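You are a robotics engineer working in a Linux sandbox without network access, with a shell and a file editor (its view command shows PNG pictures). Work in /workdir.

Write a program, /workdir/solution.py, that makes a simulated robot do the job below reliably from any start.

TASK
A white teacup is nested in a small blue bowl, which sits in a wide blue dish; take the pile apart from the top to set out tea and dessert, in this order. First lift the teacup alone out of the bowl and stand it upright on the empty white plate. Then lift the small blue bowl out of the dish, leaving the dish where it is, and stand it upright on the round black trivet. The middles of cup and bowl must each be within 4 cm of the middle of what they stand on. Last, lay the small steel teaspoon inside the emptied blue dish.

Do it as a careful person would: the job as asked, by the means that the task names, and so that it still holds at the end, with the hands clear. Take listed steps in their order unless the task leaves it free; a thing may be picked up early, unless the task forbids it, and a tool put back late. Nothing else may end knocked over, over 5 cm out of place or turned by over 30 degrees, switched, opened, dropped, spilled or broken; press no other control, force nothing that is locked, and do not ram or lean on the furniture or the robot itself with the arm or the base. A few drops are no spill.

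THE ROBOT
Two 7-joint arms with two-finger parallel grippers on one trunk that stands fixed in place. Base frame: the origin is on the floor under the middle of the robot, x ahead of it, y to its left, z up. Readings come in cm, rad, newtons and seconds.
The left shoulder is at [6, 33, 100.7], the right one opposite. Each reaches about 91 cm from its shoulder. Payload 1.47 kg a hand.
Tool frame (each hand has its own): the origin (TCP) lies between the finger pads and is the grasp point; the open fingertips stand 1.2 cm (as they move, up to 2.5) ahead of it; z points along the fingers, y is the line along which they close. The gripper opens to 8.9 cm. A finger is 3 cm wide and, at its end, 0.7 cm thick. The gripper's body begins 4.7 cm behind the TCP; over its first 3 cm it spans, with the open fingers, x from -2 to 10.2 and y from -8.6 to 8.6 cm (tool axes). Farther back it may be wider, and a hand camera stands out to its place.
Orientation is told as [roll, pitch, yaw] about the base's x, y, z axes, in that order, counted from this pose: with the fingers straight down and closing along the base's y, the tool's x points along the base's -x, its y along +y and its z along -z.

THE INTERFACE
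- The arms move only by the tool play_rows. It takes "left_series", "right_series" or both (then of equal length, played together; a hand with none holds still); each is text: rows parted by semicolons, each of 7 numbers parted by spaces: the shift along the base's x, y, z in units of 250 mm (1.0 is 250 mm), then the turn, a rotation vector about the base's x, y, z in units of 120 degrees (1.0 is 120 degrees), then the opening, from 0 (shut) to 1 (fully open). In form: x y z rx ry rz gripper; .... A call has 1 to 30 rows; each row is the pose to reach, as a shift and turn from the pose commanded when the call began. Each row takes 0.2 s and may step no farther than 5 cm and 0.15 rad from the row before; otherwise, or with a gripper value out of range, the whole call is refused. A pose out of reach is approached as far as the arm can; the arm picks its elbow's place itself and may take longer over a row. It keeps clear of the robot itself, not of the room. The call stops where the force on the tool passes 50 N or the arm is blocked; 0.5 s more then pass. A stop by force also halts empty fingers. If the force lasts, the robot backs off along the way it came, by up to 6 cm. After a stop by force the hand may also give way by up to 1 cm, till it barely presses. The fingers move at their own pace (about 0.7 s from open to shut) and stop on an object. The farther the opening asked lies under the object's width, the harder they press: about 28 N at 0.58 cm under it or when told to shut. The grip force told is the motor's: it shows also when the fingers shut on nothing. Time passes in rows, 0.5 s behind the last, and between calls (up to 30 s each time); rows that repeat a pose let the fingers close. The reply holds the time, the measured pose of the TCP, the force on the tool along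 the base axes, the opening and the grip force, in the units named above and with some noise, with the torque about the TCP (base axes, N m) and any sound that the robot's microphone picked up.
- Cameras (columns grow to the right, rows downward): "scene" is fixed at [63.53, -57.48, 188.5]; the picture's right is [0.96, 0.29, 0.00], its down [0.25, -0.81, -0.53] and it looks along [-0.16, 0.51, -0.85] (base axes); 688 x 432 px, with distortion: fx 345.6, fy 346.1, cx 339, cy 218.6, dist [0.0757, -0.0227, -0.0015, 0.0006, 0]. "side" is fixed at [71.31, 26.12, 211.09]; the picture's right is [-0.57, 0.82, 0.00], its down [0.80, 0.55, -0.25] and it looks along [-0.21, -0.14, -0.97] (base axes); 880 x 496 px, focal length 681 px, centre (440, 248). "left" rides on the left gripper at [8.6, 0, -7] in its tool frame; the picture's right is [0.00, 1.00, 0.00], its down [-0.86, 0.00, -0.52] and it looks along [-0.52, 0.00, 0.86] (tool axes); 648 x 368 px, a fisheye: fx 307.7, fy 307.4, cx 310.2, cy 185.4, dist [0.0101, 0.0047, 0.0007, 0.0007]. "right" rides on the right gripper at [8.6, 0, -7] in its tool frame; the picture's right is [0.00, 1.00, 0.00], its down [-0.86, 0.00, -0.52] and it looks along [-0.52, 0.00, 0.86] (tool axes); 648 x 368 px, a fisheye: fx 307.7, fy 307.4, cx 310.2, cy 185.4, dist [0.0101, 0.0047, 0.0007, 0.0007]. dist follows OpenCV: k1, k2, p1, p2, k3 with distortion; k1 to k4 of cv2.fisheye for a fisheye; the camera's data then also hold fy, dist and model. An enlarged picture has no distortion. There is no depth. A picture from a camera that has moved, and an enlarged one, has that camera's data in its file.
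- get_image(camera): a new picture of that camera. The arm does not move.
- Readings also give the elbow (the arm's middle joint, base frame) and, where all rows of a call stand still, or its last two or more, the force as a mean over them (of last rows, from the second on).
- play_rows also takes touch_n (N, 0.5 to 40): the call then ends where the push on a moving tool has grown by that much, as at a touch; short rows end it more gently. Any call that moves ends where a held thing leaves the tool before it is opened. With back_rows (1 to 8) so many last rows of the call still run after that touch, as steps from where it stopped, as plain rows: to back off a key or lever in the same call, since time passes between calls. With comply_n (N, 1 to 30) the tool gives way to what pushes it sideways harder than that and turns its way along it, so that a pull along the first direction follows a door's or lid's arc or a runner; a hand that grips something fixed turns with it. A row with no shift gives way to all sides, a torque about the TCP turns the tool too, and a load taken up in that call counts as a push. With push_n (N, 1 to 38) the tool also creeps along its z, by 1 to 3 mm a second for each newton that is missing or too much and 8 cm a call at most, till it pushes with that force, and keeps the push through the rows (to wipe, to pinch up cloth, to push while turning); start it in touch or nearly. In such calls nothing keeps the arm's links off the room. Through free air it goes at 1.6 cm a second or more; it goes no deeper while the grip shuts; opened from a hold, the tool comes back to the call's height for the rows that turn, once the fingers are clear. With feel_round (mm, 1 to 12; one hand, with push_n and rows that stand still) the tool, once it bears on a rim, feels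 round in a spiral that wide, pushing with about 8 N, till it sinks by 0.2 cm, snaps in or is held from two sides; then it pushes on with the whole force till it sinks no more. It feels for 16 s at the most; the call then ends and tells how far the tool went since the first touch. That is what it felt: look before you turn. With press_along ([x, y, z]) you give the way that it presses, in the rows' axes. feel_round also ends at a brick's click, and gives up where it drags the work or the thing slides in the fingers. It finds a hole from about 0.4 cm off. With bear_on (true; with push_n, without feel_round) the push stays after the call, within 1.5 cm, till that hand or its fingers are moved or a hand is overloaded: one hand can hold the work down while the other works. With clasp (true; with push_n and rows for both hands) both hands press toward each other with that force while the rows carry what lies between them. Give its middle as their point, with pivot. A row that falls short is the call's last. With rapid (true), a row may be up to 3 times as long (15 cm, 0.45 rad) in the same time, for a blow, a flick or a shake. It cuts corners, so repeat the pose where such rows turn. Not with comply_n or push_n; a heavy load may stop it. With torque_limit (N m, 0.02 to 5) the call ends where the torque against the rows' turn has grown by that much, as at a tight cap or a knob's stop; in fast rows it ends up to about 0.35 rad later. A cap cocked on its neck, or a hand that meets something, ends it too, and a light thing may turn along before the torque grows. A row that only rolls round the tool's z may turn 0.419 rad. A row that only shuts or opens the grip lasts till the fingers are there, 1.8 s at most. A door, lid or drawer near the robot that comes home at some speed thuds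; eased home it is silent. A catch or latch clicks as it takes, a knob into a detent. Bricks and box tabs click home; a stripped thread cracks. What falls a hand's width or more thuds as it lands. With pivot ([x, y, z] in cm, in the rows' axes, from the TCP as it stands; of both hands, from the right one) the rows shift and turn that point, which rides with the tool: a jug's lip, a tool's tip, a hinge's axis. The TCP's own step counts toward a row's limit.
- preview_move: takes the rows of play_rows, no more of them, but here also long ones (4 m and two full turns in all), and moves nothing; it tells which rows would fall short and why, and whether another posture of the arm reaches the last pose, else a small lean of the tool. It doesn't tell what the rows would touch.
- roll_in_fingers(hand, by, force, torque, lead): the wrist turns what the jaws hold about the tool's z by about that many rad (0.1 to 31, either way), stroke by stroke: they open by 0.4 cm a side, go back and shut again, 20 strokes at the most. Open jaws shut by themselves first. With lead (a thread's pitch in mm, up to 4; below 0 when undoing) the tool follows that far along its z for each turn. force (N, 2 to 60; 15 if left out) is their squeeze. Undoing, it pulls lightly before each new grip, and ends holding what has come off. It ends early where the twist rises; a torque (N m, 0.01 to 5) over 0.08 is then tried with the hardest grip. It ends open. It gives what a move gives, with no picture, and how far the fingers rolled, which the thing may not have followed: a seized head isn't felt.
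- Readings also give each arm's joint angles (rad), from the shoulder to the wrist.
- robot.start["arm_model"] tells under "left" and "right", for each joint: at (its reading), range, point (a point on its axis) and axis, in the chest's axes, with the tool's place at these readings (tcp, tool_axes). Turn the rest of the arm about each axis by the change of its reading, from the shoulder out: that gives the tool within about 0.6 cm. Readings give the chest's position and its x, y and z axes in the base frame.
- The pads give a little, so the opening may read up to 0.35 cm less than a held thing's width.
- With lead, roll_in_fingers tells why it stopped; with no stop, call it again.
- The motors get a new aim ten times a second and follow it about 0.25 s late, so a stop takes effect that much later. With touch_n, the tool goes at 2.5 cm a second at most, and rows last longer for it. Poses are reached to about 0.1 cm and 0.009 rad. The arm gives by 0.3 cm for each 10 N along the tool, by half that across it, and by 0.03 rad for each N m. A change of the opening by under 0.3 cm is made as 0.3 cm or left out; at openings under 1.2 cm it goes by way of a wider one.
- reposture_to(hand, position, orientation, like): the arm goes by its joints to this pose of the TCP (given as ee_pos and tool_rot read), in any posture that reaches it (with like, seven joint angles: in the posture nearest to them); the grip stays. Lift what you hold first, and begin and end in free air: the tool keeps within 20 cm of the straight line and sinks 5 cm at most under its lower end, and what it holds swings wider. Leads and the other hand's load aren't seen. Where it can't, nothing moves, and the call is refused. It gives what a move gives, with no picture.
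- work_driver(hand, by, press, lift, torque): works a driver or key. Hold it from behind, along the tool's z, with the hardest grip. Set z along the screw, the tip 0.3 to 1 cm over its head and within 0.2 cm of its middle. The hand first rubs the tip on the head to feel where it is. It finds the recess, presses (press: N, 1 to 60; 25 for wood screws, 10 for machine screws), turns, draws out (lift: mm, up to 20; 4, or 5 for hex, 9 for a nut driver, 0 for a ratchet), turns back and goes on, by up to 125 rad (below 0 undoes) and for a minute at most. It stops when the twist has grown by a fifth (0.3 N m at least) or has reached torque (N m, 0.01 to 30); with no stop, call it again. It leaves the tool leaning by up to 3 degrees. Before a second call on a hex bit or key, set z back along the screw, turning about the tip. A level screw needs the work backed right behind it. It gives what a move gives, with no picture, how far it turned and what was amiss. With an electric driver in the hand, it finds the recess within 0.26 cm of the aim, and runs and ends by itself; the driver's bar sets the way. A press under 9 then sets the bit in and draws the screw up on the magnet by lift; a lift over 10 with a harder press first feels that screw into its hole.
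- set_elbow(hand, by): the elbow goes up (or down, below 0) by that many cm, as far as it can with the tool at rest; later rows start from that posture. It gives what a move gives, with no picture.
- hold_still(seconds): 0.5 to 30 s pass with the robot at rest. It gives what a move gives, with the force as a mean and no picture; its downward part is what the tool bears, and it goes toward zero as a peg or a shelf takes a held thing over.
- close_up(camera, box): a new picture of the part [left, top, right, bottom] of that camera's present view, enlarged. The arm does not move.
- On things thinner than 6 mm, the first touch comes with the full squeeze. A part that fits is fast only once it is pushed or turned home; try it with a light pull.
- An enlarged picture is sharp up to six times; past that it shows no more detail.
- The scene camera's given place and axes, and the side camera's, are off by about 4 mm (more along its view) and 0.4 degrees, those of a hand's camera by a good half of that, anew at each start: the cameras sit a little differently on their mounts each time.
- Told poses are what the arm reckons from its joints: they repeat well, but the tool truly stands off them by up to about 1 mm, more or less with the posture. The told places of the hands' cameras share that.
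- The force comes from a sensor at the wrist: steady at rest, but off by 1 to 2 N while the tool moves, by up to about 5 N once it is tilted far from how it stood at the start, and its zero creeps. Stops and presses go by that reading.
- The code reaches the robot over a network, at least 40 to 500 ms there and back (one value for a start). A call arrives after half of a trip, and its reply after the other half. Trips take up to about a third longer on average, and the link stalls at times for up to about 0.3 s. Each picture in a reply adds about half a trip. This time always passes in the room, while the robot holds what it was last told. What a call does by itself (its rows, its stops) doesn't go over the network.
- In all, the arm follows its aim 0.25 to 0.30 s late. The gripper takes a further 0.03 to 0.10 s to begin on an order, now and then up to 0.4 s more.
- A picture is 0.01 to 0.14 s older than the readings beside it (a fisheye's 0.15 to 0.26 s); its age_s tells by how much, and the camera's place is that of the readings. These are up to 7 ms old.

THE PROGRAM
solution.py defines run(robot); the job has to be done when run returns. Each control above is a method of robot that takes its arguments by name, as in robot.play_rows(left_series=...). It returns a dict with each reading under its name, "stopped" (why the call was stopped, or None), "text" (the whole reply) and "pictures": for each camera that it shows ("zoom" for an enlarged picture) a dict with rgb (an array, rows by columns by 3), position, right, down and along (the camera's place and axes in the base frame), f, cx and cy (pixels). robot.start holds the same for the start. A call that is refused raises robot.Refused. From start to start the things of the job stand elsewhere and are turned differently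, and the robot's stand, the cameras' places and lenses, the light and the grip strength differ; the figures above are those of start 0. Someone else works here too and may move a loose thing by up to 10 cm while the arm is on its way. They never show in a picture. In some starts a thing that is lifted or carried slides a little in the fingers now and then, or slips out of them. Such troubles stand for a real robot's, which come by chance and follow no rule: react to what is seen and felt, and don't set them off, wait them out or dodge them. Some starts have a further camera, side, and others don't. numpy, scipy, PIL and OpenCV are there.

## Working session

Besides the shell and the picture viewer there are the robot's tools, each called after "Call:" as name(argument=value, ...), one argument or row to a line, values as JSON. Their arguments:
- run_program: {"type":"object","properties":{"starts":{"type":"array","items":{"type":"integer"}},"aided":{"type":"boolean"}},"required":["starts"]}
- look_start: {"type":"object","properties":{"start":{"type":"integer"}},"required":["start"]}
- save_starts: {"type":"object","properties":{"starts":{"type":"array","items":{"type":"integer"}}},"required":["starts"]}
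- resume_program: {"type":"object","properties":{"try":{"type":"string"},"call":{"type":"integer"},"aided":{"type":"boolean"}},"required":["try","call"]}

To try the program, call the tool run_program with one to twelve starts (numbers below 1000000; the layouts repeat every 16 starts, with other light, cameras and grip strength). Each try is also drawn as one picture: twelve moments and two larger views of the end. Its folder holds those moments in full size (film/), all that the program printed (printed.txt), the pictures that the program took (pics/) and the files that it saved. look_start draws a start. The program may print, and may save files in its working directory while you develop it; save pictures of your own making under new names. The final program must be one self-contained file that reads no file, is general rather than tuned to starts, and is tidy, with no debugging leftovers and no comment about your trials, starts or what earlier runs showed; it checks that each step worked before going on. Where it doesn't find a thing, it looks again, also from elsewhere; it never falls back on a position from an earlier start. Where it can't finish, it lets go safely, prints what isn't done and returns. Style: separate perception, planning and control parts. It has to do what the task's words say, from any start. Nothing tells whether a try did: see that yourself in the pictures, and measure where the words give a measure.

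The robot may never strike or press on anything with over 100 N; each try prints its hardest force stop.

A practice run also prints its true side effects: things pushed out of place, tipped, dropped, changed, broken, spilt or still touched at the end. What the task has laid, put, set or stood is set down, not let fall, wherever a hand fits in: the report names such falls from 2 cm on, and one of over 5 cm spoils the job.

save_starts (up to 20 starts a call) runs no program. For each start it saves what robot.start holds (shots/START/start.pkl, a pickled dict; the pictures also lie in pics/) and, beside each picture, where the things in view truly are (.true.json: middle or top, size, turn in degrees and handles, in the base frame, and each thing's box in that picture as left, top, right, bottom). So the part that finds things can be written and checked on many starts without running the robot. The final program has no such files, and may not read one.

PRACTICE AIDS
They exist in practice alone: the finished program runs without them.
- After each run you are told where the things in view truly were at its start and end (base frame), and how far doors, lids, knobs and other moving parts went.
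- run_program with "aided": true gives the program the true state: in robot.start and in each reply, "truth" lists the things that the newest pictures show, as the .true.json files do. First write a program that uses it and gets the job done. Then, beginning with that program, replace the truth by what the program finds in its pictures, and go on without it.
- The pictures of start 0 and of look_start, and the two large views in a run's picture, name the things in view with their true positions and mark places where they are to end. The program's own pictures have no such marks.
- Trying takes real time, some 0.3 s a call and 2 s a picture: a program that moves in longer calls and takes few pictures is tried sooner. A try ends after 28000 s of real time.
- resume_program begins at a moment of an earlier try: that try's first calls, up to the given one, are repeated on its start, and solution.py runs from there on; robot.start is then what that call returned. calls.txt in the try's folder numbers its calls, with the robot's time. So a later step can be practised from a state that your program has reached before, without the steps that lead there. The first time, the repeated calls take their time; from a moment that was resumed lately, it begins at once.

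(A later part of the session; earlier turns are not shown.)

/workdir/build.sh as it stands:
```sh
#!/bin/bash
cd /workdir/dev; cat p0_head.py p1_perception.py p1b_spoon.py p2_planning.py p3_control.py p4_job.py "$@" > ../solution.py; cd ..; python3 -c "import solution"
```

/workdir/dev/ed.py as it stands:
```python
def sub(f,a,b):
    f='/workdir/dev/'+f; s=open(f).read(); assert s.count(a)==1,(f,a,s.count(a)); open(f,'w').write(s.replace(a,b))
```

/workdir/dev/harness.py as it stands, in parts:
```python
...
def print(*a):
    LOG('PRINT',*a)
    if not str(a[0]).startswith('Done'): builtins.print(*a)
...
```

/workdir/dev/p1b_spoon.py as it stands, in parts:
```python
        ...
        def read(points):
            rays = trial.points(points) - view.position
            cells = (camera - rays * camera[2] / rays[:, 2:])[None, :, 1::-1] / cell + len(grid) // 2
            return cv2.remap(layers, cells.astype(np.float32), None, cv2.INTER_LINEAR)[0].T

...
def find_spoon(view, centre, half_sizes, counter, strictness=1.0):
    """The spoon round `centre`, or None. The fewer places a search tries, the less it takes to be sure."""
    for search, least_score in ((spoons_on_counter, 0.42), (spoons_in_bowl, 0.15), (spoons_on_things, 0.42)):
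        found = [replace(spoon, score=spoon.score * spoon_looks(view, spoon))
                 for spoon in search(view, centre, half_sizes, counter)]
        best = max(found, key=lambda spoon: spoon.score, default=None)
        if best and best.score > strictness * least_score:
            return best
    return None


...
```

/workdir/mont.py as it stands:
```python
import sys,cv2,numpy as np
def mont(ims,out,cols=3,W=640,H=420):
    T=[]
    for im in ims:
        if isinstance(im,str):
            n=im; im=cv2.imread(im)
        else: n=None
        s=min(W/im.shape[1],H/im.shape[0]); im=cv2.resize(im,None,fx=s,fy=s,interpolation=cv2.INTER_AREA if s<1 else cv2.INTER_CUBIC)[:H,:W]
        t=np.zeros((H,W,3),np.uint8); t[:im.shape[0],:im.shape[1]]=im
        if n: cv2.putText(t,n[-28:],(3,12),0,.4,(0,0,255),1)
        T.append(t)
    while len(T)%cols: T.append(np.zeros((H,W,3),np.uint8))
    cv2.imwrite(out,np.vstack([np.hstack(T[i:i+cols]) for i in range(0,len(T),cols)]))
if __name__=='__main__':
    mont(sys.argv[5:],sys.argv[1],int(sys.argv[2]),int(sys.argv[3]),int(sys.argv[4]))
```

```bash
cd /workdir && cat dev/p3_control.py dev/p4_job.py
```

```text
# =============================================================================
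# Control
# =============================================================================

WIDEST_HOLD = 1.6       # of the fingers on one wall or on the spoon's handle


class Setback(Exception):
    """A move or a look did not come off."""


class Arm:
    """Moves one arm through poses and tells what it feels."""

    MAX_ROWS = 30
    TURN_PER_ROW = 0.135
    PLAIN_POSTURE = [0.0, -0.6, 0.0, 1.95, 0.0, 1.75, -1.57]        # joint angles with the elbow on top

    def __init__(self, robot, hand):
        self.robot, self.hand, self.reading = robot, hand, robot.start
        self.reach = Reach(robot.start["arm_model"][hand], robot.start["chest position"])
        self.opening = min(self.width, FULL_OPENING)

    @property
    def pose(self):
        return Pose.of(self.reading[f"{self.hand}_ee_pos"],
                       Rotation.from_euler("xyz", self.reading[f"{self.hand}_tool_rot"]))

    @property
    def width(self):
        return self.reading[f"{self.hand}_grip_width"]

    @property
    def joints(self):
        return self.reading[f"{self.hand}_joint angles"]

    @property
    def twisted(self):
        """Over many moves the elbow creeps round to the side, till a joint runs out."""
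        return abs(self.joints[2]) > 1.2

    @property
    def holding(self):
        return self.opening == 0.0 and self.width > 0.12

    def _steps(self, poses, shift_per_row, turn_per_row):
        """The way through the poses in rows, with a soft start and a soft end."""
        start = self.pose
        way = [start] + self.reach.unwound(start, self.joints[6], poses)
        values = np.array([[*pose.position, *pose.back, pose.yaw] for pose in way])
        changes = np.diff(values, axis=0)
        lengths = np.maximum(np.linalg.norm(changes[:, :3], axis=1) / shift_per_row,
                             (1.3 * np.linalg.norm(changes[:, 3:6], axis=1) + np.abs(changes[:, 6])) / turn_per_row)
        marks = np.concatenate([[0.0], np.cumsum(lengths + 1e-6)])
        done = np.cumsum([0.4] + [1.0] * int(np.ceil(max(marks[-1] - 0.8, 0.0))) + [0.4])
        rows = np.transpose([np.interp(done / done[-1] * marks[-1], marks, column) for column in values.T])
        return [Pose(row[:3], unit(row[3:6]), row[6]) for row in rows]

    def _series(self, steps):
        start = self.pose
        rows = [[*(step.position - start.position) / 25.0,
                 *(step.rotation * start.rotation.inv()).as_rotvec() / np.radians(120),
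                 self.opening / FULL_OPENING] for step in steps]
        return {f"{self.hand}_series": "; ".join(" ".join(f"{value:.5f}" for value in row) for row in rows)}

    def _play(self, steps, **options):
        """Play rows, in as many calls as it takes. Tells whether the robot stopped them."""
        while steps:
            yaw, count = steps[0].yaw, 1
            while count < min(len(steps), self.MAX_ROWS) and abs(steps[count].yaw - yaw) < 2.6:
                count += 1
            self.reading = self.robot.play_rows(**self._series(steps[:count]), **options)
            if self.reading["stopped"]:
                return True
            aim, reached = steps[count - 1], self.pose
            if (np.linalg.norm(aim.position - reached.position) > 0.8
                    or (aim.rotation * reached.rotation.inv()).magnitude() > 0.06):
                raise Setback(f"the {self.hand} arm fell short of a pose")
            steps = steps[count - 1:] if count < len(steps) else []
        return False

    def can_follow(self, poses):
        steps = self._steps(poses, 12.0, 0.8)
        steps = steps[::-1][::len(steps) // self.MAX_ROWS + 1][::-1]
        try:
            return "fall short" not in self.robot.preview_move(**self._series(steps))["text"]
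        except self.robot.Refused:
            return False

    def move(self, poses, pace=4.0, opening=None):
        """Go through free air, `pace` cm a row, and come to rest."""
        held = self.holding
        self.opening = self.opening if opening is None else opening
        steps = self._steps(poses, pace, self.TURN_PER_ROW)
        stopped = self._play(steps + steps[-1:])
        if held and not self.holding:
            raise Setback("it slipped out of the fingers")
        if stopped:
            raise Setback(self.reading["stopped"])

    def withdraw(self, poses):
        """Go through the poses, or else from the first to the last by the joints, and end in a plain posture."""
        direct = self.can_follow(poses)
        self.move(poses if direct else poses[:1])
        if self.twisted or not direct:
            self.reading = self.robot.reposture_to(
                hand=self.hand, position=poses[-1].position.tolist(),
                orientation=poses[-1].rotation.as_euler("xyz").tolist(), like=self.PLAIN_POSTURE)

    def feel_toward(self, pose, force):
        """Go slowly toward a pose, and tell whether a touch ended that. A touch counts once it repeats."""
        held, touched_at = self.holding, None
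        for _ in range(6):
            stopped = self._play(self._steps([pose], 0.4, 0.05), touch_n=force)
            if not stopped or (held and not self.holding):
                return False
            if touched_at is not None and np.linalg.norm(self.pose.position - touched_at) < 0.25:
                break
            touched_at, force = self.pose.position, force + 0.5
        return True

    def set_fingers(self, opening):
        self.opening = opening
        self.reading = self.robot.play_rows(**self._series([self.pose] * 3))

    def view(self):
        """A new picture from this hand's camera, with the fingers left out."""
        half = self.width / 2
        tip = FINGERTIP - 1.2 * (self.width / FULL_OPENING) ** 3
        fingers = [self.pose.points(box_corners((-1.6, 1.6), (side * (half - 0.1), side * (half + thick)), span))
                   for side in (-1, 1) for thick, span in ((1.1, (tip - 5, tip + 0.2)), (3.0, (tip - 6.5, tip - 3.6)))]
        return View(self.robot.get_image(camera=self.hand)["pictures"][self.hand], fingers)


class RoomCameras:
    """The cameras that are fixed in the room."""

    def __init__(self, robot):
        self.robot = robot
        self.names = [name for name in robot.start["pictures"] if name not in HANDS] or ["scene"]

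    def views(self):
        return [View(self.robot.get_image(camera=name)["pictures"][name]) for name in self.names]


class Arms:
    """Both arms: one works at a time, while the other rests out of its way."""

    def __init__(self, robot, counter):
        self.counter = counter
        self.by_hand = {hand: Arm(robot, hand) for hand in HANDS}
        self.reaches = {hand: arm.reach for hand, arm in self.by_hand.items()}
        self.working = HANDS[0]
        self.resting = set()

    def rest(self, hand):
        if hand not in self.resting:
            arm = self.by_hand[hand]
            arm.withdraw(travel_path(self.counter, arm.pose, arm.reach.rest(self.counter)))
            self.resting.add(hand)

    def employ(self, hand):
        self.rest(HANDS[1 - HANDS.index(hand)])
        self.resting.discard(hand)
        self.working = hand
        return self.by_hand[hand]

    def look_at(self, point, hand, distance, turn=0.0):
        """A view of a point, by this hand if it can; `turn` asks for one from another side."""
        for candidate in sorted(HANDS, key=lambda name: name != hand):
            arm = self.by_hand[candidate]
            for pose in viewpoints(arm.reach, self.counter, point, distance, arm.pose.yaw, turn)[:12]:
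                path = travel_path(self.counter, arm.pose, pose)
                if self.employ(candidate).can_follow(path):
                    arm.move(path, opening=FULL_OPENING)
                    return arm.view()
        raise Setback("no hand can look at the place")


def pinch_wall(arm, grip, rim):
    """From just over the rim, slip the fingers down both sides of the wall and shut them."""
    taking = grip.pose(rim.foot, normal=rim.normal)
    arm.move([taking.backed_off(grip.depth + 1.0)], pace=1.0)
    if arm.feel_toward(taking, 3.0):
        if np.linalg.norm(arm.pose.position - taking.position) > grip.depth - 0.9:
            let_go(arm, grip)
            raise Setback("a finger met the rim")
        arm.move([arm.pose.backed_off(0.2)])
    grasp(arm, grip)


def pinch_handle(arm, grip, taking):
    """Feel for what the spoon lies on, and shut the fingers just over that."""
    arm.move([taking.shifted(1.8 * UP)], pace=0.8, opening=grip.opening)
    if arm.feel_toward(taking.shifted(-1.2 * UP), 2.0):
        arm.move([arm.pose.shifted(0.1 * UP)])
    grasp(arm, grip)


def grasp(arm, grip):
    arm.set_fingers(0.0)
    if not arm.holding or arm.width > WIDEST_HOLD:
        let_go(arm, grip)
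        raise Setback("the fingers did not get hold of it")


def view_past(arm, grip, kind):
    """The hand camera's view, without the cup or bowl that the hand holds."""
    return arm.view().without([] if kind is SPOON else [Rim(kind, grip.foot(arm.pose) + kind.height * UP)])


def views_past(arm, grip, kind):
    """A view past the held thing, and then, if asked for, a wider one from higher up."""
    yield view_past(arm, grip, kind)
    low, high = arm.pose, arm.pose.shifted(9.0 * UP)
    if arm.can_follow([high]):
        arm.move([high], pace=2.5)
        wider = view_past(arm, grip, kind)
        arm.move([low], pace=2.5)
        yield wider


def lower_till_borne(arm, grip, counter):
    """Lower the held thing till something bears it."""
    arm.feel_toward(arm.pose.shifted((counter.height - 1.0 - grip.foot(arm.pose)[2]) * UP), 1.5)


def let_go(arm, grip):
    arm.set_fingers(grip.opening)
    arm.move([arm.pose.backed_off(grip.depth + 2.5)], pace=1.5)


# =============================================================================
# The job
# =============================================================================

WORKSPACE_MIDDLE = np.array([60.0, 0.0, 0.0])
WORKSPACE_HALF_SIZES = (24.0, 78.0)
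WORKTOP_HEIGHTS = (82.0, 90.0, 98.0)        # where the search for the counter begins
FOOT_HEIGHTS = (0.3, 1.1, 1.9)              # over the counter, of a cup or bowl that stands on something
ATTEMPTS = 8


def nearer_hand(point):
    return "left" if point[1] > 0 else "right"


class Scout:
    """Looks for things, moving a hand's camera where needed, and notes them on the counter."""

    def __init__(self, arms, room, counter):
        self.arms, self.room, self.counter = arms, room, counter
        self.last_seen = {}

    def sweep(self):
        """Places all along the counter: the free ones first, and of those the nearest to the working hand."""
        rims = self.counter.rims
        x = rims[DISH].centre[0] if DISH in rims else WORKSPACE_MIDDLE[0]
        hand = self.arms.by_hand[self.arms.working].pose.position
        places = [np.array([x, y, self.counter.height + 2.0]) for y in np.linspace(-58, 42, 6)]
        return sorted(places, key=lambda place: apart(place, hand) + 40 * (self.counter.top(place, 4.0) > place[2] - 1))

    def looks(self, kind, hand):
        """Views with the places they show: round where a thing was last, from two sides, and then everywhere."""
        if kind in self.last_seen:
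            place = at_height(self.last_seen[kind], self.counter.height + max(kind.height, 4.0))
            for turn in (0.0, np.pi / 2):
                yield self.arms.look_at(place, hand, 24.0, turn), place, (15, 15)
        for place in self.sweep():
            yield self.arms.look_at(place, nearer_hand(place), 34.0, np.pi / 4), place, (22, 22)

    def survey(self):
        """Find the dish, and by it the counter's height; then the plate and the trivet."""
        counter, views = self.counter, self.room.views()
        if dish := find_rim(views, DISH, WORKSPACE_MIDDLE, WORKSPACE_HALF_SIZES, WORKTOP_HEIGHTS, 3):
            counter.height = dish.foot[2]
        for kind in (DISH, PLATE, TRIVET):
            self.stand_anywhere(kind, views)
        place = counter.rims[DISH].centre
        view = self.arms.look_at(place, nearer_hand(counter.rims[PLATE].centre), 30.0)
        dish = find_rim([view], DISH, place, (13, 13), counter.height + np.array([-1.5, 0.0, 1.5]), 3)
        if not dish:
            raise Setback("the dish does not show from close by")
        counter.height = dish.foot[2]
        counter.note(dish)
        counter.note(Rim(BOWL, dish.foot + (DISH.seat + BOWL.height) * UP))
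        for kind in (PLATE, TRIVET):
            self.stand_nearby(kind, views)
        self.last_seen[CUP] = self.last_seen[BOWL] = dish.centre
        return True

    def stand_nearby(self, kind, views):
        """Look for the dish, plate or trivet round its last place. Tells whether it was seen."""
        rim = find_rim(views, kind, self.counter.rims[kind].centre, (13, 13), [self.counter.height], 2)
        if rim:
            self.counter.note(rim)
        return rim is not None

    def stand_anywhere(self, kind, views):
        """Look for the dish, plate or trivet in these views, and failing that with the hands."""
        for tried in chain([views], ([view] for view, _, _ in self.looks(kind, self.arms.working))):
            if rim := find_rim(tried, kind, WORKSPACE_MIDDLE, WORKSPACE_HALF_SIZES, [self.counter.height], 2):
                self.counter.note(rim)
                return
        raise Setback(f"the {kind.name} is nowhere to be seen")

    def stand_has_moved(self, stand, views, tolerance):
        """Tell whether a stand shows away from its place: in a hand's view, or else in the room's coarser ones."""
        place = self.counter.rims[stand].centre
        for view in views:
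            if self.stand_nearby(stand, [view]):
                return apart(self.counter.rims[stand].centre, place) > tolerance
            if self.stand_nearby(stand, self.room.views()):
                return apart(self.counter.rims[stand].centre, place) > tolerance + 1.5
        return False

    def vessel_in(self, view, kind, place, half_sizes):
        rim = find_rim([view], kind, place, half_sizes, self.counter.height + np.array(FOOT_HEIGHTS), 5)
        if rim and rim.tilt < np.radians(7):
            rim = fit_rim(view, replace(rim, normal=UP), 3)
        if rim:
            self.counter.note(rim)
            self.last_seen[kind] = rim.centre
        return rim

    def vessel(self, kind, hand):
        """The cup or the bowl, with the view that shows it."""
        for view, place, half_sizes in self.looks(kind, hand):
            if rim := self.vessel_in(view, kind, place, half_sizes):
                return rim, view
        raise Setback(f"the {kind.name} is nowhere to be seen")

    def spoon(self):
        for view, place, half_sizes in self.looks(SPOON, self.arms.working):
            if spoon := find_spoon(view, place, half_sizes, self.counter):
                self.last_seen[SPOON] = spoon.centre
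                return spoon
        raise Setback("the teaspoon is nowhere to be seen")

    def spoon_is_in_dish(self, tolerance):
        place = self.counter.rims[DISH].centre
        if SPOON not in self.last_seen or apart(self.last_seen[SPOON], place) > 2 * DISH.radius:
            return False
        for turn in (0.0, np.pi / 2):
            view = self.arms.look_at(place, self.arms.working, 27.0, turn)
            if self.stand_nearby(DISH, [view]):
                place = self.counter.rims[DISH].centre
                middle = spoon_over_dish(view, self.counter.rims[DISH])
                if middle is not None and apart(middle, place) < tolerance:
                    return True
        return False


class Job:
    def __init__(self, robot):
        self.setbacks = (Setback, robot.Refused)
        self.counter = Counter(WORKTOP_HEIGHTS[1])
        self.arms = Arms(robot, self.counter)
        self.scout = Scout(self.arms, RoomCameras(robot), self.counter)

    def choose(self, kind, thing, grips, stand):
        """The best plan that the robot's own preview agrees with."""
        goal = self.counter.goal_on(stand)
        for plan in plan_transfer(self.arms.reaches, self.counter, kind, thing, grips, goal)[:20]:
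            arm = self.arms.employ(plan.hand)
            taking = plan.grip.pose(thing.foot, normal=thing.normal)
            if arm.can_follow([*travel_path(self.counter, arm.pose, taking),
                               *carry_path(self.counter, plan.grip, kind, thing.foot, goal, (0.0, plan.turn)),
                               plan.grip.pose(goal, plan.turn)]):
                return plan
        raise Setback("no arm reaches both it and its place")

    def take_vessel(self, plan, rim):
        """Pinch the wall, after a last look from just over the rim. Gives the rim as it was taken."""
        arm, grip = self.arms.employ(plan.hand), plan.grip
        for _ in range(3):
            ready = grip.pose(rim.foot, normal=rim.normal).backed_off(grip.depth + 2.0)
            arm.move(travel_path(self.counter, arm.pose, ready), opening=grip.opening)
            before, rim = rim, self.scout.vessel_in(arm.view(), rim.kind, rim.centre, (3, 3))
            if not rim:
                break
            if np.linalg.norm(rim.centre - before.centre) < 0.8:
                pinch_wall(arm, grip, rim)
                return rim
        raise Setback("it is no longer under the hand")

    def take_spoon(self, plan, spoon):
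        """Pinch the handle, after a last look between the fingers. Gives the spoon as it was taken."""
        arm, grip = self.arms.employ(plan.hand), plan.grip
        ready = grip.pose(spoon.foot, normal=spoon.normal).shifted(4.0 * UP)
        arm.move(travel_path(self.counter, arm.pose, ready), pace=3.0, opening=2 * grip.opening)
        seen = find_spoon(arm.view(), spoon.centre, (3, 3), self.counter, strictness=0.85)
        if not seen or apart(seen.centre, spoon.centre) > 2.0 or abs(wrap(seen.angle - spoon.angle)) > 0.2:
            raise Setback("it is no longer under the hand")
        pinch_handle(arm, grip, grip.pose(seen.foot, wrap(seen.angle - spoon.angle), seen.normal))
        return seen

    def carry(self, arm, plan, kind, start, stand):
        """Carry the held thing onto its stand, and follow the stand if that has moved."""
        grip, turns = plan.grip, (0.0, plan.turn)
        for _ in range(5):
            goal = self.counter.goal_on(stand)
            path = carry_path(self.counter, grip, kind, start, goal, turns)
            arm.move([arm.pose.raised_to(path[0].position[2])] + path, pace=2.5)
            if not self.scout.stand_has_moved(stand, views_past(arm, grip, kind), 1.2):
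                lower_till_borne(arm, grip, self.counter)
                if not arm.holding or not self.scout.stand_has_moved(stand, [view_past(arm, grip, kind)], 2.0):
                    return
            _, turn = best_turn(arm.reach, self.counter, grip, kind, self.counter.goal_on(stand), turns[1])
            start, turns = goal, (turns[1], turn)
        raise Setback(f"the {stand.name} does not stay in its place")

    def deliver(self, plan, kind, start, stand):
        """Set the held thing down on its stand; after a setback, wherever it is by then."""
        arm, grip = self.arms.employ(plan.hand), plan.grip
        self.counter.rims.pop(kind, None)
        try:
            self.carry(arm, plan, kind, start, stand)
        except self.setbacks:
            if arm.holding:
                lower_till_borne(arm, grip, self.counter)
            raise
        finally:
            self.scout.last_seen[kind] = grip.foot(arm.pose)
            let_go(arm, grip)

    def vessel_step(self, kind, stand, tolerance):
        """Tell whether the cup or bowl stands upright on its stand; if it doesn't, take it there."""
        rim, view = self.scout.vessel(kind, nearer_hand(self.counter.rims[stand].centre))
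        if apart(rim.centre, self.counter.rims[stand].centre) > 12 or not self.scout.stand_nearby(stand, [view]):
            self.scout.stand_nearby(stand, self.scout.room.views())
        if apart(rim.centre, self.counter.rims[stand].centre) < tolerance and rim.tilt < np.radians(10):
            return True
        plan = self.choose(kind, rim, rim_grips(kind, find_handle(view, rim) if kind is CUP else None), stand)
        self.deliver(plan, kind, self.take_vessel(plan, rim).foot, stand)
        return False

    def spoon_step(self, tolerance):
        """Tell whether the spoon lies in the dish; if it doesn't, take it there."""
        if self.scout.spoon_is_in_dish(tolerance):
            return True
        spoon = self.scout.spoon()
        plan = self.choose(SPOON, spoon, spoon_grips(spoon), DISH)
        self.deliver(plan, SPOON, self.take_spoon(plan, spoon).foot, DISH)
        return False

    def see_through(self, name, step):
        """Repeat a step till it finds its work done. Tells whether it came to that."""
        for _ in range(ATTEMPTS):
            try:
                if step():
                    print(f"Done: {name}")
                    return True
            except self.setbacks as setback:
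                print(f"Setback ({name}): {setback}")
        return False

    def perform(self):
        steps = [("find the crockery", self.scout.survey),
                 ("stand the teacup on the plate", lambda: self.vessel_step(CUP, PLATE, 2.4)),
                 ("stand the small bowl on the trivet", lambda: self.vessel_step(BOWL, TRIVET, 3.0)),
                 ("lay the teaspoon in the dish", lambda: self.spoon_step(3.8))]
        while steps and self.see_through(*steps[0]):
            steps.pop(0)
        for name, _ in steps:
            print(f"Not done: {name}")
        for hand in HANDS:
            try:
                self.arms.rest(hand)
            except self.setbacks as setback:
                print(f"Not done: withdraw the {hand} hand ({setback})")


def run(robot):
    Job(robot).perform()
```

```bash
cd /workdir/dev && cat t19.py && cat ol.py | head -60; ls ../runs | tail -30
```

```text
# whole searches on recorded views: best true and best false score per view
import ol,re
from ol import *
from multiprocessing import Pool
if len(sys.argv)>2: exec(sys.argv[2],ol.__dict__)
search=getattr(ol,sys.argv[1])
I={i['f']:i for i in pickle.load(open('/tmp/index.pkl','rb'))}
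F=set(pickle.load(open('/tmp/fitted.pkl','rb')))
for d in glob.glob('/workdir/runs/0*'):
    if d[14:17]>='018' and os.path.exists(d+'/log.txt'): F|={d+'/view%03d.pkl'%int(n) for n in re.findall(r'VIEW (\d+) \n   SEE spoon',open(d+'/log.txt').read())}
g=np.arange(-10,10,.0625)[None]+1j*np.arange(-4,4,.0625)[:,None]
def pic(v,s,l):
    im=cv2.remap(bgr(v),v.project(s.points(g)).astype(np.float32),None,1); cv2.putText(im,'%.2f %.2f'%(s.score,l),(2,14),0,.5,(0,0,255),1); return im
def one(f):
    v,T,_=lv(f); t=T['teaspoon']; c=np.array(t['centre'],float); P=[];N=[]; C=true_counter(T); ts=Spoon(c,np.radians(t['yaw']))
    mid=v.position+v.axes[2]*(90.7-v.position[2])/v.axes[2][2]; half=0.7*(v.position[2]-90)
    for s in search(v,mid,(half,half),C):
        l=spoon_looks(v,s); e=s.centre-c; da=np.degrees(wrap(s.angle-ts.angle))
        if apart(s.centre,c)<2 and abs(da)<12: P.append((np.array([s.score*l,s.score,l,I[f]['dist'],e@heading(s.angle),e@heading(s.angle+np.pi/2),da]),f[14:-4],pic(v,s,l)))
        elif apart(s.centre,c)>3 or abs(da)>25: N.append((np.array([s.score*l,s.score,l,*e]),f[14:-4],pic(v,s,l)))
    due=I[f]['inside'] and c[2]<91.2 and apart(c,v.position)<.7*(v.position[2]-90) and v.without(C.rims.values()).sample(ts.points(np.linspace(-6,6,5)[None]+0j),'red')[1].all()
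    if sys.argv[1]!='spoons_on_counter': due=bool(P)
    P=P or [(np.array([0,0,0,I[f]['dist'],0,0,0]),f[14:-4],pic(v,ts,0))]
    return [max(P,key=lambda x:x[0][0])]*bool(due),sorted(N,key=lambda x:-x[0][0])[:1]
with Pool(2) as p: Q=p.map(one,sorted(F&set(I)),1)
P=sum((q[0] for q in Q),[]); N=sum((q[1] for q in Q),[])
P.sort(key=lambda x:x[0][0]); N.sort(key=lambda x:-x[0][0])
for x in P[:8]+['']+N[:6]: print(*x[:2])
print(len(P),len(N)); print(np.percentile([p[0] for p in P],[2,10,50,98],axis=0))
mont([x[2] for x in P[:8]+N[:8]],'/workdir/pics/m3.png',4,320,128)
import sys,os,time,glob,pickle; sys.path[:0]=['/workdir','/workdir/dev']
from tl import truth,start,load
from mont import mont
exec(''.join(open('/workdir/dev/'+f).read() for f in['p0_head.py','p1_perception.py','p1b_spoon.py','p2_planning.py']))
cv2.setNumThreads(1)
np.set_printoptions(precision=2,suppress=True,linewidth=200)
def lv(f):
    p,h,T,tag=pickle.load(open(f,'rb')); p['rgb']=cv2.imdecode(p['rgb'],1); return View(p,h),T,tag
def views(pat,tags=None):
    for f in sorted(glob.glob(pat+'/view*.pkl')):
        if tags is None or pickle.load(open(f,'rb'))[3] in tags: yield (f,*lv(f))
def bgr(v): return np.ascontiguousarray(v.picture['rgb'][:,:,::-1])
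TN={CUP:'teacup',BOWL:'rice bowl',DISH:'serving dish',PLATE:'side plate',TRIVET:'trivet'}
def true_counter(T):
    c=Counter(90.0)
    for k,n in TN.items():
        if n in T:
            t=T[n]; p=np.array(t['centre'],float); p[2]=t['foot_top_z'][0]+k.height
            if k is CUP: p-=1.3*heading(np.radians(t['yaw']))
            c.note(Rim(k,p))
    return c
018_start49
018_start50
018_start51
018_start52
018_start53
018_start54
018_start55
018_start56
018_start57
018_start58
018_start59
019_start60
019_start61
019_start62
019_start63
019_start64
019_start65
019_start66
019_start67
020_start68
020_start69
020_start70
020_start71
020_start75
021_start77
021_start78
021_start79
021_start80
021_start81
021_start83
```

View /workdir/pics/m3.png

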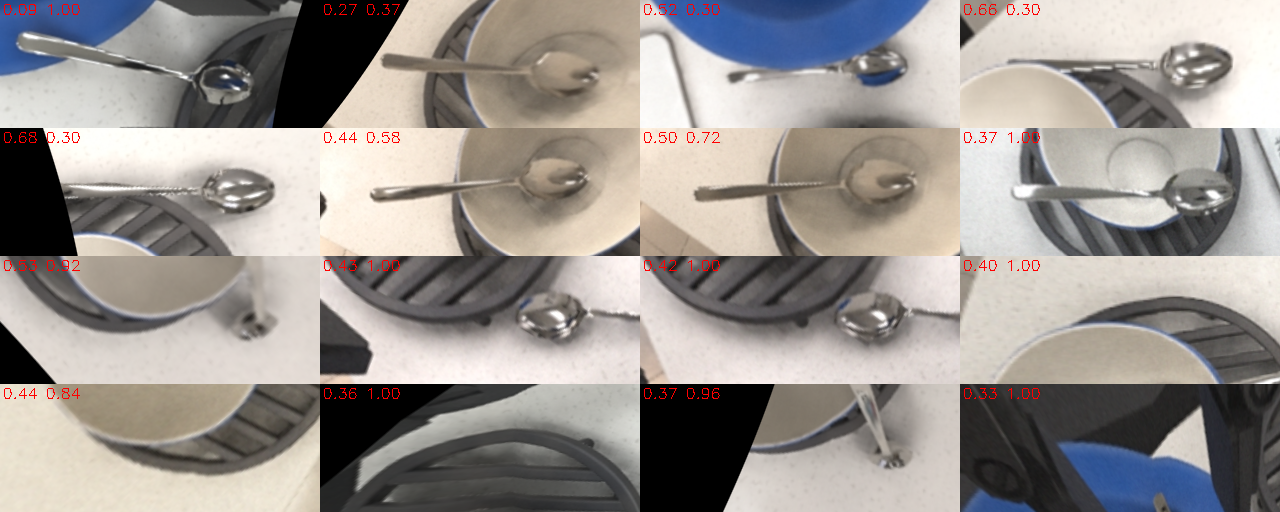

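```bash
cd /workdir/dev && python3 - <<'E'
from ed import sub
sub('p1b_spoon.py','(spoons_on_things, 0.42)','(spoons_on_things, 0.55)')
s=open('p0_head.py').read()
print(repr(s[-260:]))
print(repr(open('p1_perception.py').read()[:300]))
E
```

```text
'hat takes the vertical to this normal."""\n    axis = np.cross(UP, normal)\n    sine = np.linalg.norm(axis)\n    return Rotation.from_rotvec(axis * np.arctan2(sine, normal[2]) / max(sine, 1e-9))\n\n\ndef turning(angle):\n    return Rotation.from_rotvec(angle * UP)\n\n\n'
'RIM_SPOKES = 120        # lines across a rim along which its edge is sought\n\n\n# =============================================================================\n# Perception\n# =============================================================================\n\n@dataclass(frozen=True)\nclass Rim:\n    """A roun'
```

```bash
cd /workdir/dev && python3 - <<'E'
from ed import sub
sub('p1_perception.py','RIM_SPOKES = 120        # lines across a rim along which its edge is sought\n\n\n','')
sub('p1_perception.py','# Perception\n# =============================================================================\n\n','# Perception\n# =============================================================================\n\nRIM_SPOKES = 120        # lines across a rim along which its edge is sought\n\n\n')
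E
cd /workdir && ./build.sh && awk 'length>120' solution.py; wc -l solution.py; grep -n "truth\|open(\|pickle" solution.py
python3 - <<'E'
import ast,re
s=open('/workdir/solution.py').read(); t=ast.parse(s)
names=set()
for n in ast.walk(t):
    if isinstance(n,(ast.FunctionDef,ast.ClassDef)): names.add(n.name)
    if isinstance(n,ast.Name) and isinstance(n.ctx,ast.Store): names.add(n.id)
    if isinstance(n,ast.Attribute) and isinstance(n.ctx,ast.Store): names.add(n.attr)
    if isinstance(n,ast.alias): names.add(n.asname or n.name)
    if isinstance(n,ast.arg): names.add(n.arg)
print([n for n in names if len(re.findall(r'\b'+n+r'\b',s))<2])
E
cp solution.py dev/good_v2.py
```

```text
1282 solution.py
[]
```

Call:
run_program(
  starts=[100,101,102,103,104,105,106,107,108,109,110,111],
)

```text
start 100: the program ran to its end; ended at 129 s after 80 calls; force stops 0; side effects: none; picture: runs/022_start100/film.png
truly, at the start (base frame, cm): teacup middle [54.0, 9.9, 95.1], turned -90.0 degrees; side plate middle [54.8, 53.2, 91.0], turned -164.0 degrees; rice bowl middle [54.0, 9.9, 93.3], turned -90.0 degrees; trivet middle [49.8, -25.5, 90.9], turned 1.0 degrees; teaspoon middle [59.9, -42.7, 90.7], turned -42.0 degrees; serving dish middle [54.0, 10.0, 92.2], turned -90.0 degrees
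truly, at the end (base frame, cm): teacup middle [54.4, 51.7, 93.7], turned -87.0 degrees; side plate middle [54.8, 53.2, 91.0], turned -164.0 degrees; rice bowl middle [49.4, -25.9, 94.5], turned -52.0 degrees; trivet middle [49.8, -25.5, 90.9], turned 1.0 degrees; teaspoon middle [54.1, 9.7, 93.1], turned -11.0 degrees; serving dish middle [54.0, 10.0, 92.2], turned -90.0 degrees
truly, parts that move: left burner knob turns from 0 (shut) to 170 (open) degrees: 0 at the start, 0 to 0 on the way, 0 at the end; middle burner knob turns from 0 (shut) to 170 (open) degrees: 0 at the start, 0 to 0 on the way, 0 at the end; kitchen scale tare button slides from 0 (shut) to 2 (open) mm: -0 at the start, -0 to -0 on the way, -0 at the end; right burner knob turns from 0 (shut) to 170 (open) degrees: 0 at the start, 0 to 0 on the way, 0 at the end
Done: find the crockery
Done: stand the teacup on the plate
Done: stand the small bowl on the trivet
Done: lay the teaspoon in the dish

start 101: the program ran to its end; ended at 173 s after 101 calls; force stops 0; side effects: none; picture: runs/022_start101/film.png
truly, at the start (base frame, cm): teacup middle [59.0, 9.9, 95.1], turned -90.0 degrees; side plate middle [55.1, 50.6, 91.0], turned -14.0 degrees; rice bowl middle [59.0, 9.9, 93.3], turned -90.0 degrees; trivet middle [52.9, -16.5, 90.9], turned -9.0 degrees; teaspoon middle [50.4, -42.3, 90.7], turned 159.0 degrees; serving dish middle [59.0, 10.0, 92.2], turned -90.0 degrees
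truly, at the end (base frame, cm): teacup middle [54.9, 48.9, 93.7], turned -87.0 degrees; side plate middle [55.1, 50.6, 91.0], turned -14.0 degrees; rice bowl middle [53.0, -17.3, 94.5], turned -90.0 degrees; trivet middle [52.9, -16.5, 90.9], turned -9.0 degrees; teaspoon middle [59.9, 10.3, 93.0], turned -179.0 degrees; serving dish middle [59.0, 10.0, 92.2], turned -90.0 degrees
truly, parts that move: left burner knob turns from 0 (shut) to 170 (open) degrees: 0 at the start, 0 to 0 on the way, 0 at the end; middle burner knob turns from 0 (shut) to 170 (open) degrees: 0 at the start, 0 to 0 on the way, 0 at the end; kitchen scale tare button slides from 0 (shut) to 2 (open) mm: -0 at the start, -0 to -0 on the way, -0 at the end; right burner knob turns from 0 (shut) to 170 (open) degrees: 0 at the start, 0 to 0 on the way, 0 at the end; left pan cupboard door turns from 0 (shut) to 108 (open) degrees: 0 at the start, 0 to 0 on the way, 0 at the end
Done: find the crockery
Done: stand the teacup on the plate
Done: stand the small bowl on the trivet
Setback (lay the teaspoon in the dish): it slipped out of the fingers
Done: lay the teaspoon in the dish

start 102: the program ran to its end; ended at 137 s after 89 calls; force stops 0; side effects: none; picture: runs/022_start102/film.png
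truly, at the start (base frame, cm): teacup middle [54.0, 4.9, 95.1], turned -90.0 degrees; side plate middle [51.7, 33.8, 91.0], turned -108.0 degrees; rice bowl middle [54.0, 4.9, 93.3], turned -90.0 degrees; trivet middle [49.3, -20.6, 90.9], turned -178.0 degrees; teaspoon middle [52.1, -39.3, 90.7], turned 128.0 degrees; serving dish middle [54.0, 5.0, 92.2], turned -90.0 degrees
truly, at the end (base frame, cm): teacup middle [51.3, 32.5, 93.7], turned -93.0 degrees; side plate middle [51.7, 33.8, 91.0], turned -108.0 degrees; rice bowl middle [49.6, -20.3, 94.5], turned -93.0 degrees; trivet middle [49.3, -20.6, 90.9], turned -178.0 degrees; teaspoon middle [54.0, 4.8, 93.0], turned 129.0 degrees; serving dish middle [54.0, 5.0, 92.2], turned -90.0 degrees
truly, parts that move: left burner knob turns from 0 (shut) to 170 (open) degrees: 0 at the start, 0 to 0 on the way, 0 at the end; middle burner knob turns from 0 (shut) to 170 (open) degrees: 0 at the start, 0 to 0 on the way, 0 at the end; kitchen scale tare button slides from 0 (shut) to 2 (open) mm: -0 at the start, -0 to -0 on the way, -0 at the end; right burner knob turns from 0 (shut) to 170 (open) degrees: 0 at the start, 0 to 0 on the way, 0 at the end
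Done: find the crockery
Done: stand the teacup on the plate
Done: stand the small bowl on the trivet
Setback (lay the teaspoon in the dish): it is no longer under the hand
Done: lay the teaspoon in the dish

start 103: the program ran to its end; ended at 109 s after 76 calls; force stops 0; side effects: none; picture: runs/022_start103/film.png
truly, at the start (base frame, cm): teacup middle [54.0, 9.9, 95.1], turned -90.0 degrees; side plate middle [54.0, 56.3, 91.0], turned -90.0 degrees; rice bowl middle [54.0, 9.9, 93.3], turned -90.0 degrees; trivet middle [50.1, -22.4, 90.9], turned -68.0 degrees; teaspoon middle [56.8, -46.8, 90.7], turned 94.0 degrees; serving dish middle [54.0, 10.0, 92.2], turned -90.0 degrees
truly, at the end (base frame, cm): teacup middle [54.5, 55.0, 93.7], turned -89.0 degrees; side plate middle [54.0, 56.3, 91.0], turned -90.0 degrees; rice bowl middle [50.3, -22.4, 94.5], turned -93.0 degrees; trivet middle [50.1, -22.4, 90.9], turned -68.0 degrees; teaspoon middle [53.8, 10.1, 93.1], turned 96.0 degrees; serving dish middle [54.0, 10.0, 92.2], turned -90.0 degrees
truly, parts that move: left burner knob turns from 0 (shut) to 170 (open) degrees: 0 at the start, 0 to 0 on the way, 0 at the end; middle burner knob turns from 0 (shut) to 170 (open) degrees: 0 at the start, 0 to 0 on the way, 0 at the end; kitchen scale tare button slides from 0 (shut) to 2 (open) mm: -0 at the start, -0 to -0 on the way, -0 at the end; right burner knob turns from 0 (shut) to 170 (open) degrees: 0 at the start, 0 to 0 on the way, 0 at the end
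Done: find the crockery
Done: stand the teacup on the plate
Done: stand the small bowl on the trivet
Done: lay the teaspoon in the dish

start 104: the program ran to its end; ended at 109 s after 77 calls; force stops 0; side effects: none; picture: runs/022_start104/film.png
truly, at the start (base frame, cm): teacup middle [64.0, 4.9, 95.1], turned -90.0 degrees; side plate middle [66.2, 33.8, 91.0], turned 3.0 degrees; rice bowl middle [64.0, 4.9, 93.3], turned -90.0 degrees; trivet middle [67.8, -27.7, 90.9], turned 21.0 degrees; teaspoon middle [65.6, -49.7, 90.7], turned 72.0 degrees; serving dish middle [64.0, 5.0, 92.2], turned -90.0 degrees
truly, at the end (base frame, cm): teacup middle [66.3, 32.4, 93.7], turned -89.0 degrees; side plate middle [66.2, 33.8, 91.0], turned 3.0 degrees; rice bowl middle [68.0, -27.9, 94.5], turned -90.0 degrees; trivet middle [67.8, -27.7, 90.9], turned 21.0 degrees; teaspoon middle [63.5, 3.5, 92.8], turned 71.0 degrees; serving dish middle [64.0, 5.0, 92.2], turned -90.0 degrees
truly, parts that move: left burner knob turns from 0 (shut) to 170 (open) degrees: 0 at the start, 0 to 0 on the way, 0 at the end; middle burner knob turns from 0 (shut) to 170 (open) degrees: 0 at the start, 0 to 0 on the way, 0 at the end; kitchen scale tare button slides from 0 (shut) to 2 (open) mm: -0 at the start, -0 to -0 on the way, -0 at the end; right burner knob turns from 0 (shut) to 170 (open) degrees: 0 at the start, 0 to 0 on the way, 0 at the end
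Done: find the crockery
Done: stand the teacup on the plate
Done: stand the small bowl on the trivet
Done: lay the teaspoon in the dish

start 105: the program ran to its end; ended at 130 s after 81 calls; force stops 0; side effects: none; picture: runs/022_start105/film.png
truly, at the start (base frame, cm): teacup middle [64.0, 4.9, 95.1], turned -90.0 degrees; side plate middle [61.1, 34.9, 91.0], turned 168.0 degrees; rice bowl middle [64.0, 4.9, 93.3], turned -90.0 degrees; trivet middle [60.6, -20.0, 90.9], turned 174.0 degrees; teaspoon middle [70.1, -37.1, 90.7], turned -160.0 degrees; serving dish middle [64.0, 5.0, 92.2], turned -90.0 degrees
truly, at the end (base frame, cm): teacup middle [60.9, 33.9, 93.7], turned -89.0 degrees; side plate middle [61.1, 34.9, 91.0], turned 168.0 degrees; rice bowl middle [60.3, -20.4, 94.5], turned -93.0 degrees; trivet middle [60.6, -20.0, 90.9], turned 174.0 degrees; teaspoon middle [64.4, 4.2, 93.1], turned -157.0 degrees; serving dish middle [64.0, 5.0, 92.2], turned -90.0 degrees
truly, parts that move: left burner knob turns from 0 (shut) to 170 (open) degrees: 0 at the start, 0 to 0 on the way, 0 at the end; middle burner knob turns from 0 (shut) to 170 (open) degrees: 0 at the start, 0 to 0 on the way, 0 at the end; kitchen scale tare button slides from 0 (shut) to 2 (open) mm: -0 at the start, -0 to -0 on the way, -0 at the end; right burner knob turns from 0 (shut) to 170 (open) degrees: 0 at the start, 0 to 0 on the way, 0 at the end
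Done: find the crockery
Done: stand the teacup on the plate
Done: stand the small bowl on the trivet
Setback (lay the teaspoon in the dish): it is no longer under the hand
Done: lay the teaspoon in the dish

start 106: the program ran to its end; ended at 153 s after 94 calls; force stops 0; side effects: none; picture: runs/022_start106/film.png
truly, at the start (base frame, cm): teacup middle [59.0, 9.9, 95.1], turned -90.0 degrees; side plate middle [54.8, 55.6, 91.0], turned -88.0 degrees; rice bowl middle [59.0, 9.9, 93.3], turned -90.0 degrees; trivet middle [61.1, -15.7, 90.9], turned -14.0 degrees; teaspoon middle [58.6, -48.9, 90.7], turned -139.0 degrees; serving dish middle [59.0, 10.0, 92.2], turned -90.0 degrees
truly, at the end (base frame, cm): teacup middle [54.5, 54.8, 93.7], turned -94.0 degrees; side plate middle [54.8, 55.6, 91.0], turned -88.0 degrees; rice bowl middle [60.8, -14.7, 94.5], turned -93.0 degrees; trivet middle [61.1, -15.7, 90.9], turned -14.0 degrees; teaspoon middle [60.2, 10.8, 92.8], turned -138.0 degrees; serving dish middle [59.0, 10.0, 92.2], turned -90.0 degrees
truly, parts that move: left burner knob turns from 0 (shut) to 170 (open) degrees: 0 at the start, 0 to 0 on the way, 0 at the end; middle burner knob turns from 0 (shut) to 170 (open) degrees: 0 at the start, 0 to 0 on the way, 0 at the end; kitchen scale tare button slides from 0 (shut) to 2 (open) mm: -0 at the start, -0 to -0 on the way, -0 at the end; right burner knob turns from 0 (shut) to 170 (open) degrees: 0 at the start, 0 to 0 on the way, 0 at the end; left pan cupboard door turns from 0 (shut) to 108 (open) degrees: 0 at the start, 0 to 0 on the way, 0 at the end
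Done: find the crockery
Done: stand the teacup on the plate
Done: stand the small bowl on the trivet
Setback (lay the teaspoon in the dish): it is no longer under the hand
Setback (lay the teaspoon in the dish): it slipped out of the fingers
Done: lay the teaspoon in the dish

start 107: the program ran to its end; ended at 117 s after 93 calls; force stops 0; side effects: none; picture: runs/022_start107/film.png
truly, at the start (base frame, cm): teacup middle [64.0, 9.9, 95.1], turned -90.0 degrees; side plate middle [63.5, 45.7, 91.0], turned 153.0 degrees; rice bowl middle [64.0, 9.9, 93.3], turned -90.0 degrees; trivet middle [62.4, -17.3, 90.9], turned -93.0 degrees; teaspoon middle [56.7, -49.0, 90.7], turned 28.0 degrees; serving dish middle [64.0, 10.0, 92.2], turned -90.0 degrees
truly, at the end (base frame, cm): teacup middle [63.6, 44.5, 93.7], turned -93.0 degrees; side plate middle [63.5, 45.7, 91.0], turned 153.0 degrees; rice bowl middle [62.4, -17.0, 94.5], turned -92.0 degrees; trivet middle [62.4, -17.3, 90.9], turned -93.0 degrees; teaspoon middle [64.4, 9.9, 93.1], turned 27.0 degrees; serving dish middle [64.0, 10.0, 92.2], turned -90.0 degrees
truly, parts that move: left burner knob turns from 0 (shut) to 170 (open) degrees: 0 at the start, 0 to 0 on the way, 0 at the end; middle burner knob turns from 0 (shut) to 170 (open) degrees: 0 at the start, 0 to 0 on the way, 0 at the end; kitchen scale tare button slides from 0 (shut) to 2 (open) mm: -0 at the start, -0 to -0 on the way, -0 at the end; right burner knob turns from 0 (shut) to 170 (open) degrees: 0 at the start, 0 to 0 on the way, 0 at the end
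Setback (find the crockery): the dish does not show from close by
Setback (find the crockery): the dish does not show from close by
Setback (find the crockery): the dish does not show from close by
Done: find the crockery
Done: stand the teacup on the plate
Done: stand the small bowl on the trivet
Done: lay the teaspoon in the dish

start 108: the program ran to its end; ended at 119 s after 80 calls; force stops 0; side effects: none; picture: runs/022_start108/film.png
truly, at the start (base frame, cm): teacup middle [59.0, 4.9, 95.1], turned -90.0 degrees; side plate middle [57.2, 36.0, 91.0], turned -62.0 degrees; rice bowl middle [59.0, 4.9, 93.3], turned -90.0 degrees; trivet middle [56.5, -19.5, 90.9], turned -75.0 degrees; teaspoon middle [53.8, -50.1, 90.7], turned 59.0 degrees; serving dish middle [59.0, 5.0, 92.2], turned -90.0 degrees
truly, at the end (base frame, cm): teacup middle [57.9, 35.2, 93.7], turned -93.0 degrees; side plate middle [57.2, 36.0, 91.0], turned -62.0 degrees; rice bowl middle [56.3, -18.7, 94.5], turned -94.0 degrees; trivet middle [56.5, -19.5, 90.9], turned -75.0 degrees; teaspoon middle [58.7, 4.0, 93.0], turned 59.0 degrees; serving dish middle [59.0, 5.0, 92.2], turned -90.0 degrees
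truly, parts that move: left burner knob turns from 0 (shut) to 170 (open) degrees: 0 at the start, 0 to 0 on the way, 0 at the end; middle burner knob turns from 0 (shut) to 170 (open) degrees: 0 at the start, 0 to 0 on the way, 0 at the end; kitchen scale tare button slides from 0 (shut) to 2 (open) mm: -0 at the start, -0 to -0 on the way, -0 at the end; right burner knob turns from 0 (shut) to 170 (open) degrees: 0 at the start, 0 to 0 on the way, 0 at the end; left pan cupboard door turns from 0 (shut) to 108 (open) degrees: 0 at the start, 0 to 0 on the way, 0 at the end
Done: find the crockery
Done: stand the teacup on the plate
Done: stand the small bowl on the trivet
Done: lay the teaspoon in the dish

start 109: the program ran to its end; ended at 128 s after 78 calls; force stops 0; side effects: none; picture: runs/022_start109/film.png
truly, at the start (base frame, cm): teacup middle [64.0, 9.9, 95.1], turned -90.0 degrees; side plate middle [64.8, 49.8, 91.0], turned -124.0 degrees; rice bowl middle [64.0, 9.9, 93.3], turned -90.0 degrees; trivet middle [59.2, -15.1, 90.9], turned 163.0 degrees; teaspoon middle [58.6, -44.2, 90.7], turned -102.0 degrees; serving dish middle [64.0, 10.0, 92.2], turned -90.0 degrees
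truly, at the end (base frame, cm): teacup middle [65.2, 48.6, 93.7], turned -93.0 degrees; side plate middle [64.8, 49.8, 91.0], turned -125.0 degrees; rice bowl middle [59.9, -15.0, 94.5], turned -93.0 degrees; trivet middle [59.2, -15.1, 90.9], turned 163.0 degrees; teaspoon middle [64.7, 10.3, 93.0], turned -149.0 degrees; serving dish middle [64.0, 10.0, 92.2], turned -90.0 degrees
truly, parts that move: left burner knob turns from 0 (shut) to 170 (open) degrees: 0 at the start, 0 to 0 on the way, 0 at the end; middle burner knob turns from 0 (shut) to 170 (open) degrees: 0 at the start, 0 to 0 on the way, 0 at the end; kitchen scale tare button slides from 0 (shut) to 2 (open) mm: -0 at the start, -0 to -0 on the way, -0 at the end; right burner knob turns from 0 (shut) to 170 (open) degrees: 0 at the start, 0 to 0 on the way, 0 at the end; left pan cupboard door turns from 0 (shut) to 108 (open) degrees: 0 at the start, 0 to 0 on the way, 0 at the end
Done: find the crockery
Done: stand the teacup on the plate
Done: stand the small bowl on the trivet
Done: lay the teaspoon in the dish

start 110: the program ran to its end; ended at 108 s after 77 calls; force stops 0; side effects: none; picture: runs/022_start110/film.png
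truly, at the start (base frame, cm): teacup middle [59.0, 14.9, 95.1], turned -90.0 degrees; side plate middle [54.4, 62.5, 91.0], turned 8.0 degrees; rice bowl middle [59.0, 14.9, 93.3], turned -90.0 degrees; trivet middle [59.2, -8.4, 90.9], turned -91.0 degrees; teaspoon middle [57.8, -30.8, 90.7], turned -74.0 degrees; serving dish middle [59.0, 15.0, 92.2], turned -90.0 degrees
truly, at the end (base frame, cm): teacup middle [54.3, 61.8, 93.7], turned -91.0 degrees; side plate middle [54.4, 62.5, 91.0], turned 8.0 degrees; rice bowl middle [58.7, -8.5, 94.5], turned -88.0 degrees; trivet middle [59.2, -8.4, 90.9], turned -91.0 degrees; teaspoon middle [59.4, 15.6, 93.0], turned -131.0 degrees; serving dish middle [59.0, 15.0, 92.2], turned -90.0 degrees
truly, parts that move: left burner knob turns from 0 (shut) to 170 (open) degrees: 0 at the start, 0 to 0 on the way, 0 at the end; middle burner knob turns from 0 (shut) to 170 (open) degrees: 0 at the start, 0 to 0 on the way, 0 at the end; kitchen scale tare button slides from 0 (shut) to 2 (open) mm: -0 at the start, -0 to -0 on the way, -0 at the end; right burner knob turns from 0 (shut) to 170 (open) degrees: 0 at the start, 0 to 0 on the way, 0 at the end
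Done: find the crockery
Done: stand the teacup on the plate
Done: stand the small bowl on the trivet
Done: lay the teaspoon in the dish

start 111: the program ran to its end; ended at 140 s after 80 calls; force stops 0; side effects: none; picture: runs/022_start111/film.png
truly, at the start (base frame, cm): teacup middle [64.0, 9.9, 95.1], turned -90.0 degrees; side plate middle [62.3, 45.9, 91.0], turned -150.0 degrees; rice bowl middle [64.0, 9.9, 93.3], turned -90.0 degrees; trivet middle [61.6, -20.8, 90.9], turned -14.0 degrees; teaspoon middle [69.0, -42.7, 90.7], turned 176.0 degrees; serving dish middle [64.0, 10.0, 92.2], turned -90.0 degrees
truly, at the end (base frame, cm): teacup middle [62.1, 45.2, 93.7], turned -94.0 degrees; side plate middle [62.3, 45.9, 91.0], turned -150.0 degrees; rice bowl middle [61.2, -20.4, 94.5], turned -99.0 degrees; trivet middle [61.6, -20.8, 90.9], turned -14.0 degrees; teaspoon middle [65.0, 10.2, 93.0], turned -146.0 degrees; serving dish middle [64.0, 10.0, 92.2], turned -90.0 degrees
truly, parts that move: left burner knob turns from 0 (shut) to 170 (open) degrees: 0 at the start, 0 to 0 on the way, 0 at the end; middle burner knob turns from 0 (shut) to 170 (open) degrees: 0 at the start, 0 to 0 on the way, 0 at the end; kitchen scale tare button slides from 0 (shut) to 2 (open) mm: -0 at the start, -0 to -0 on the way, -0 at the end; right burner knob turns from 0 (shut) to 170 (open) degrees: 0 at the start, 0 to 0 on the way, 0 at the end; left pan cupboard door turns from 0 (shut) to 108 (open) degrees: 0 at the start, 0 to 0 on the way, 0 at the end
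Done: find the crockery
Done: stand the teacup on the plate
Done: stand the small bowl on the trivet
Done: lay the teaspoon in the dish
```

```bash
cd /workdir/runs/022_start107 && ls . pics | head -70; head -30 calls.txt | cut -c1-200
```

```text
.:
calls.txt
film
film.png
pics
printed.txt
solution.py

pics:
000_left.json
000_left.png
000_right.json
000_right.png
000_scene.json
000_scene.png
000_side.json
000_side.png
001_scene.json
001_scene.png
002_side.json
002_side.png
008_left.json
008_left.png
009_scene.json
009_scene.png
010_side.json
010_side.png
013_left.json
013_left.png
014_scene.json
014_scene.png
015_side.json
015_side.png
018_left.json
018_left.png
019_scene.json
019_scene.png
020_side.json
020_side.png
023_left.json
023_left.png
026_left.json
026_left.png
027_scene.json
027_scene.png
028_side.json
028_side.png
031_left.json
031_left.png
038_left.json
038_left.png
041_left.json
041_left.png
047_left.json
047_left.png
053_right.json
053_right.png
054_scene.json
054_scene.png
055_side.json
055_side.png
059_right.json
059_right.png
068_right.json
068_right.png
071_right.json
071_right.png
077_right.json
077_right.png
081_right.json
1 0.1 s get_image
2 0.2 s get_image
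3 1.0 s preview_move
4 4.4 s play_rows
5 4.5 s preview_move
6 7.5 s play_rows
7 7.6 s get_image
8 7.9 s get_image
9 8.0 s get_image
10 8.8 s preview_move
11 10.0 s play_rows
12 10.1 s get_image
13 10.4 s get_image
14 10.5 s get_image
15 11.3 s preview_move
16 12.5 s play_rows
17 12.6 s get_image
18 12.8 s get_image
19 12.9 s get_image
20 13.8 s preview_move
21 15.0 s play_rows
22 15.1 s get_image
23 15.6 s preview_move
24 16.8 s play_rows
25 16.9 s get_image
26 17.3 s get_image
27 17.4 s get_image
28 17.8 s preview_move
29 21.0 s play_rows
30 21.1 s get_image
```

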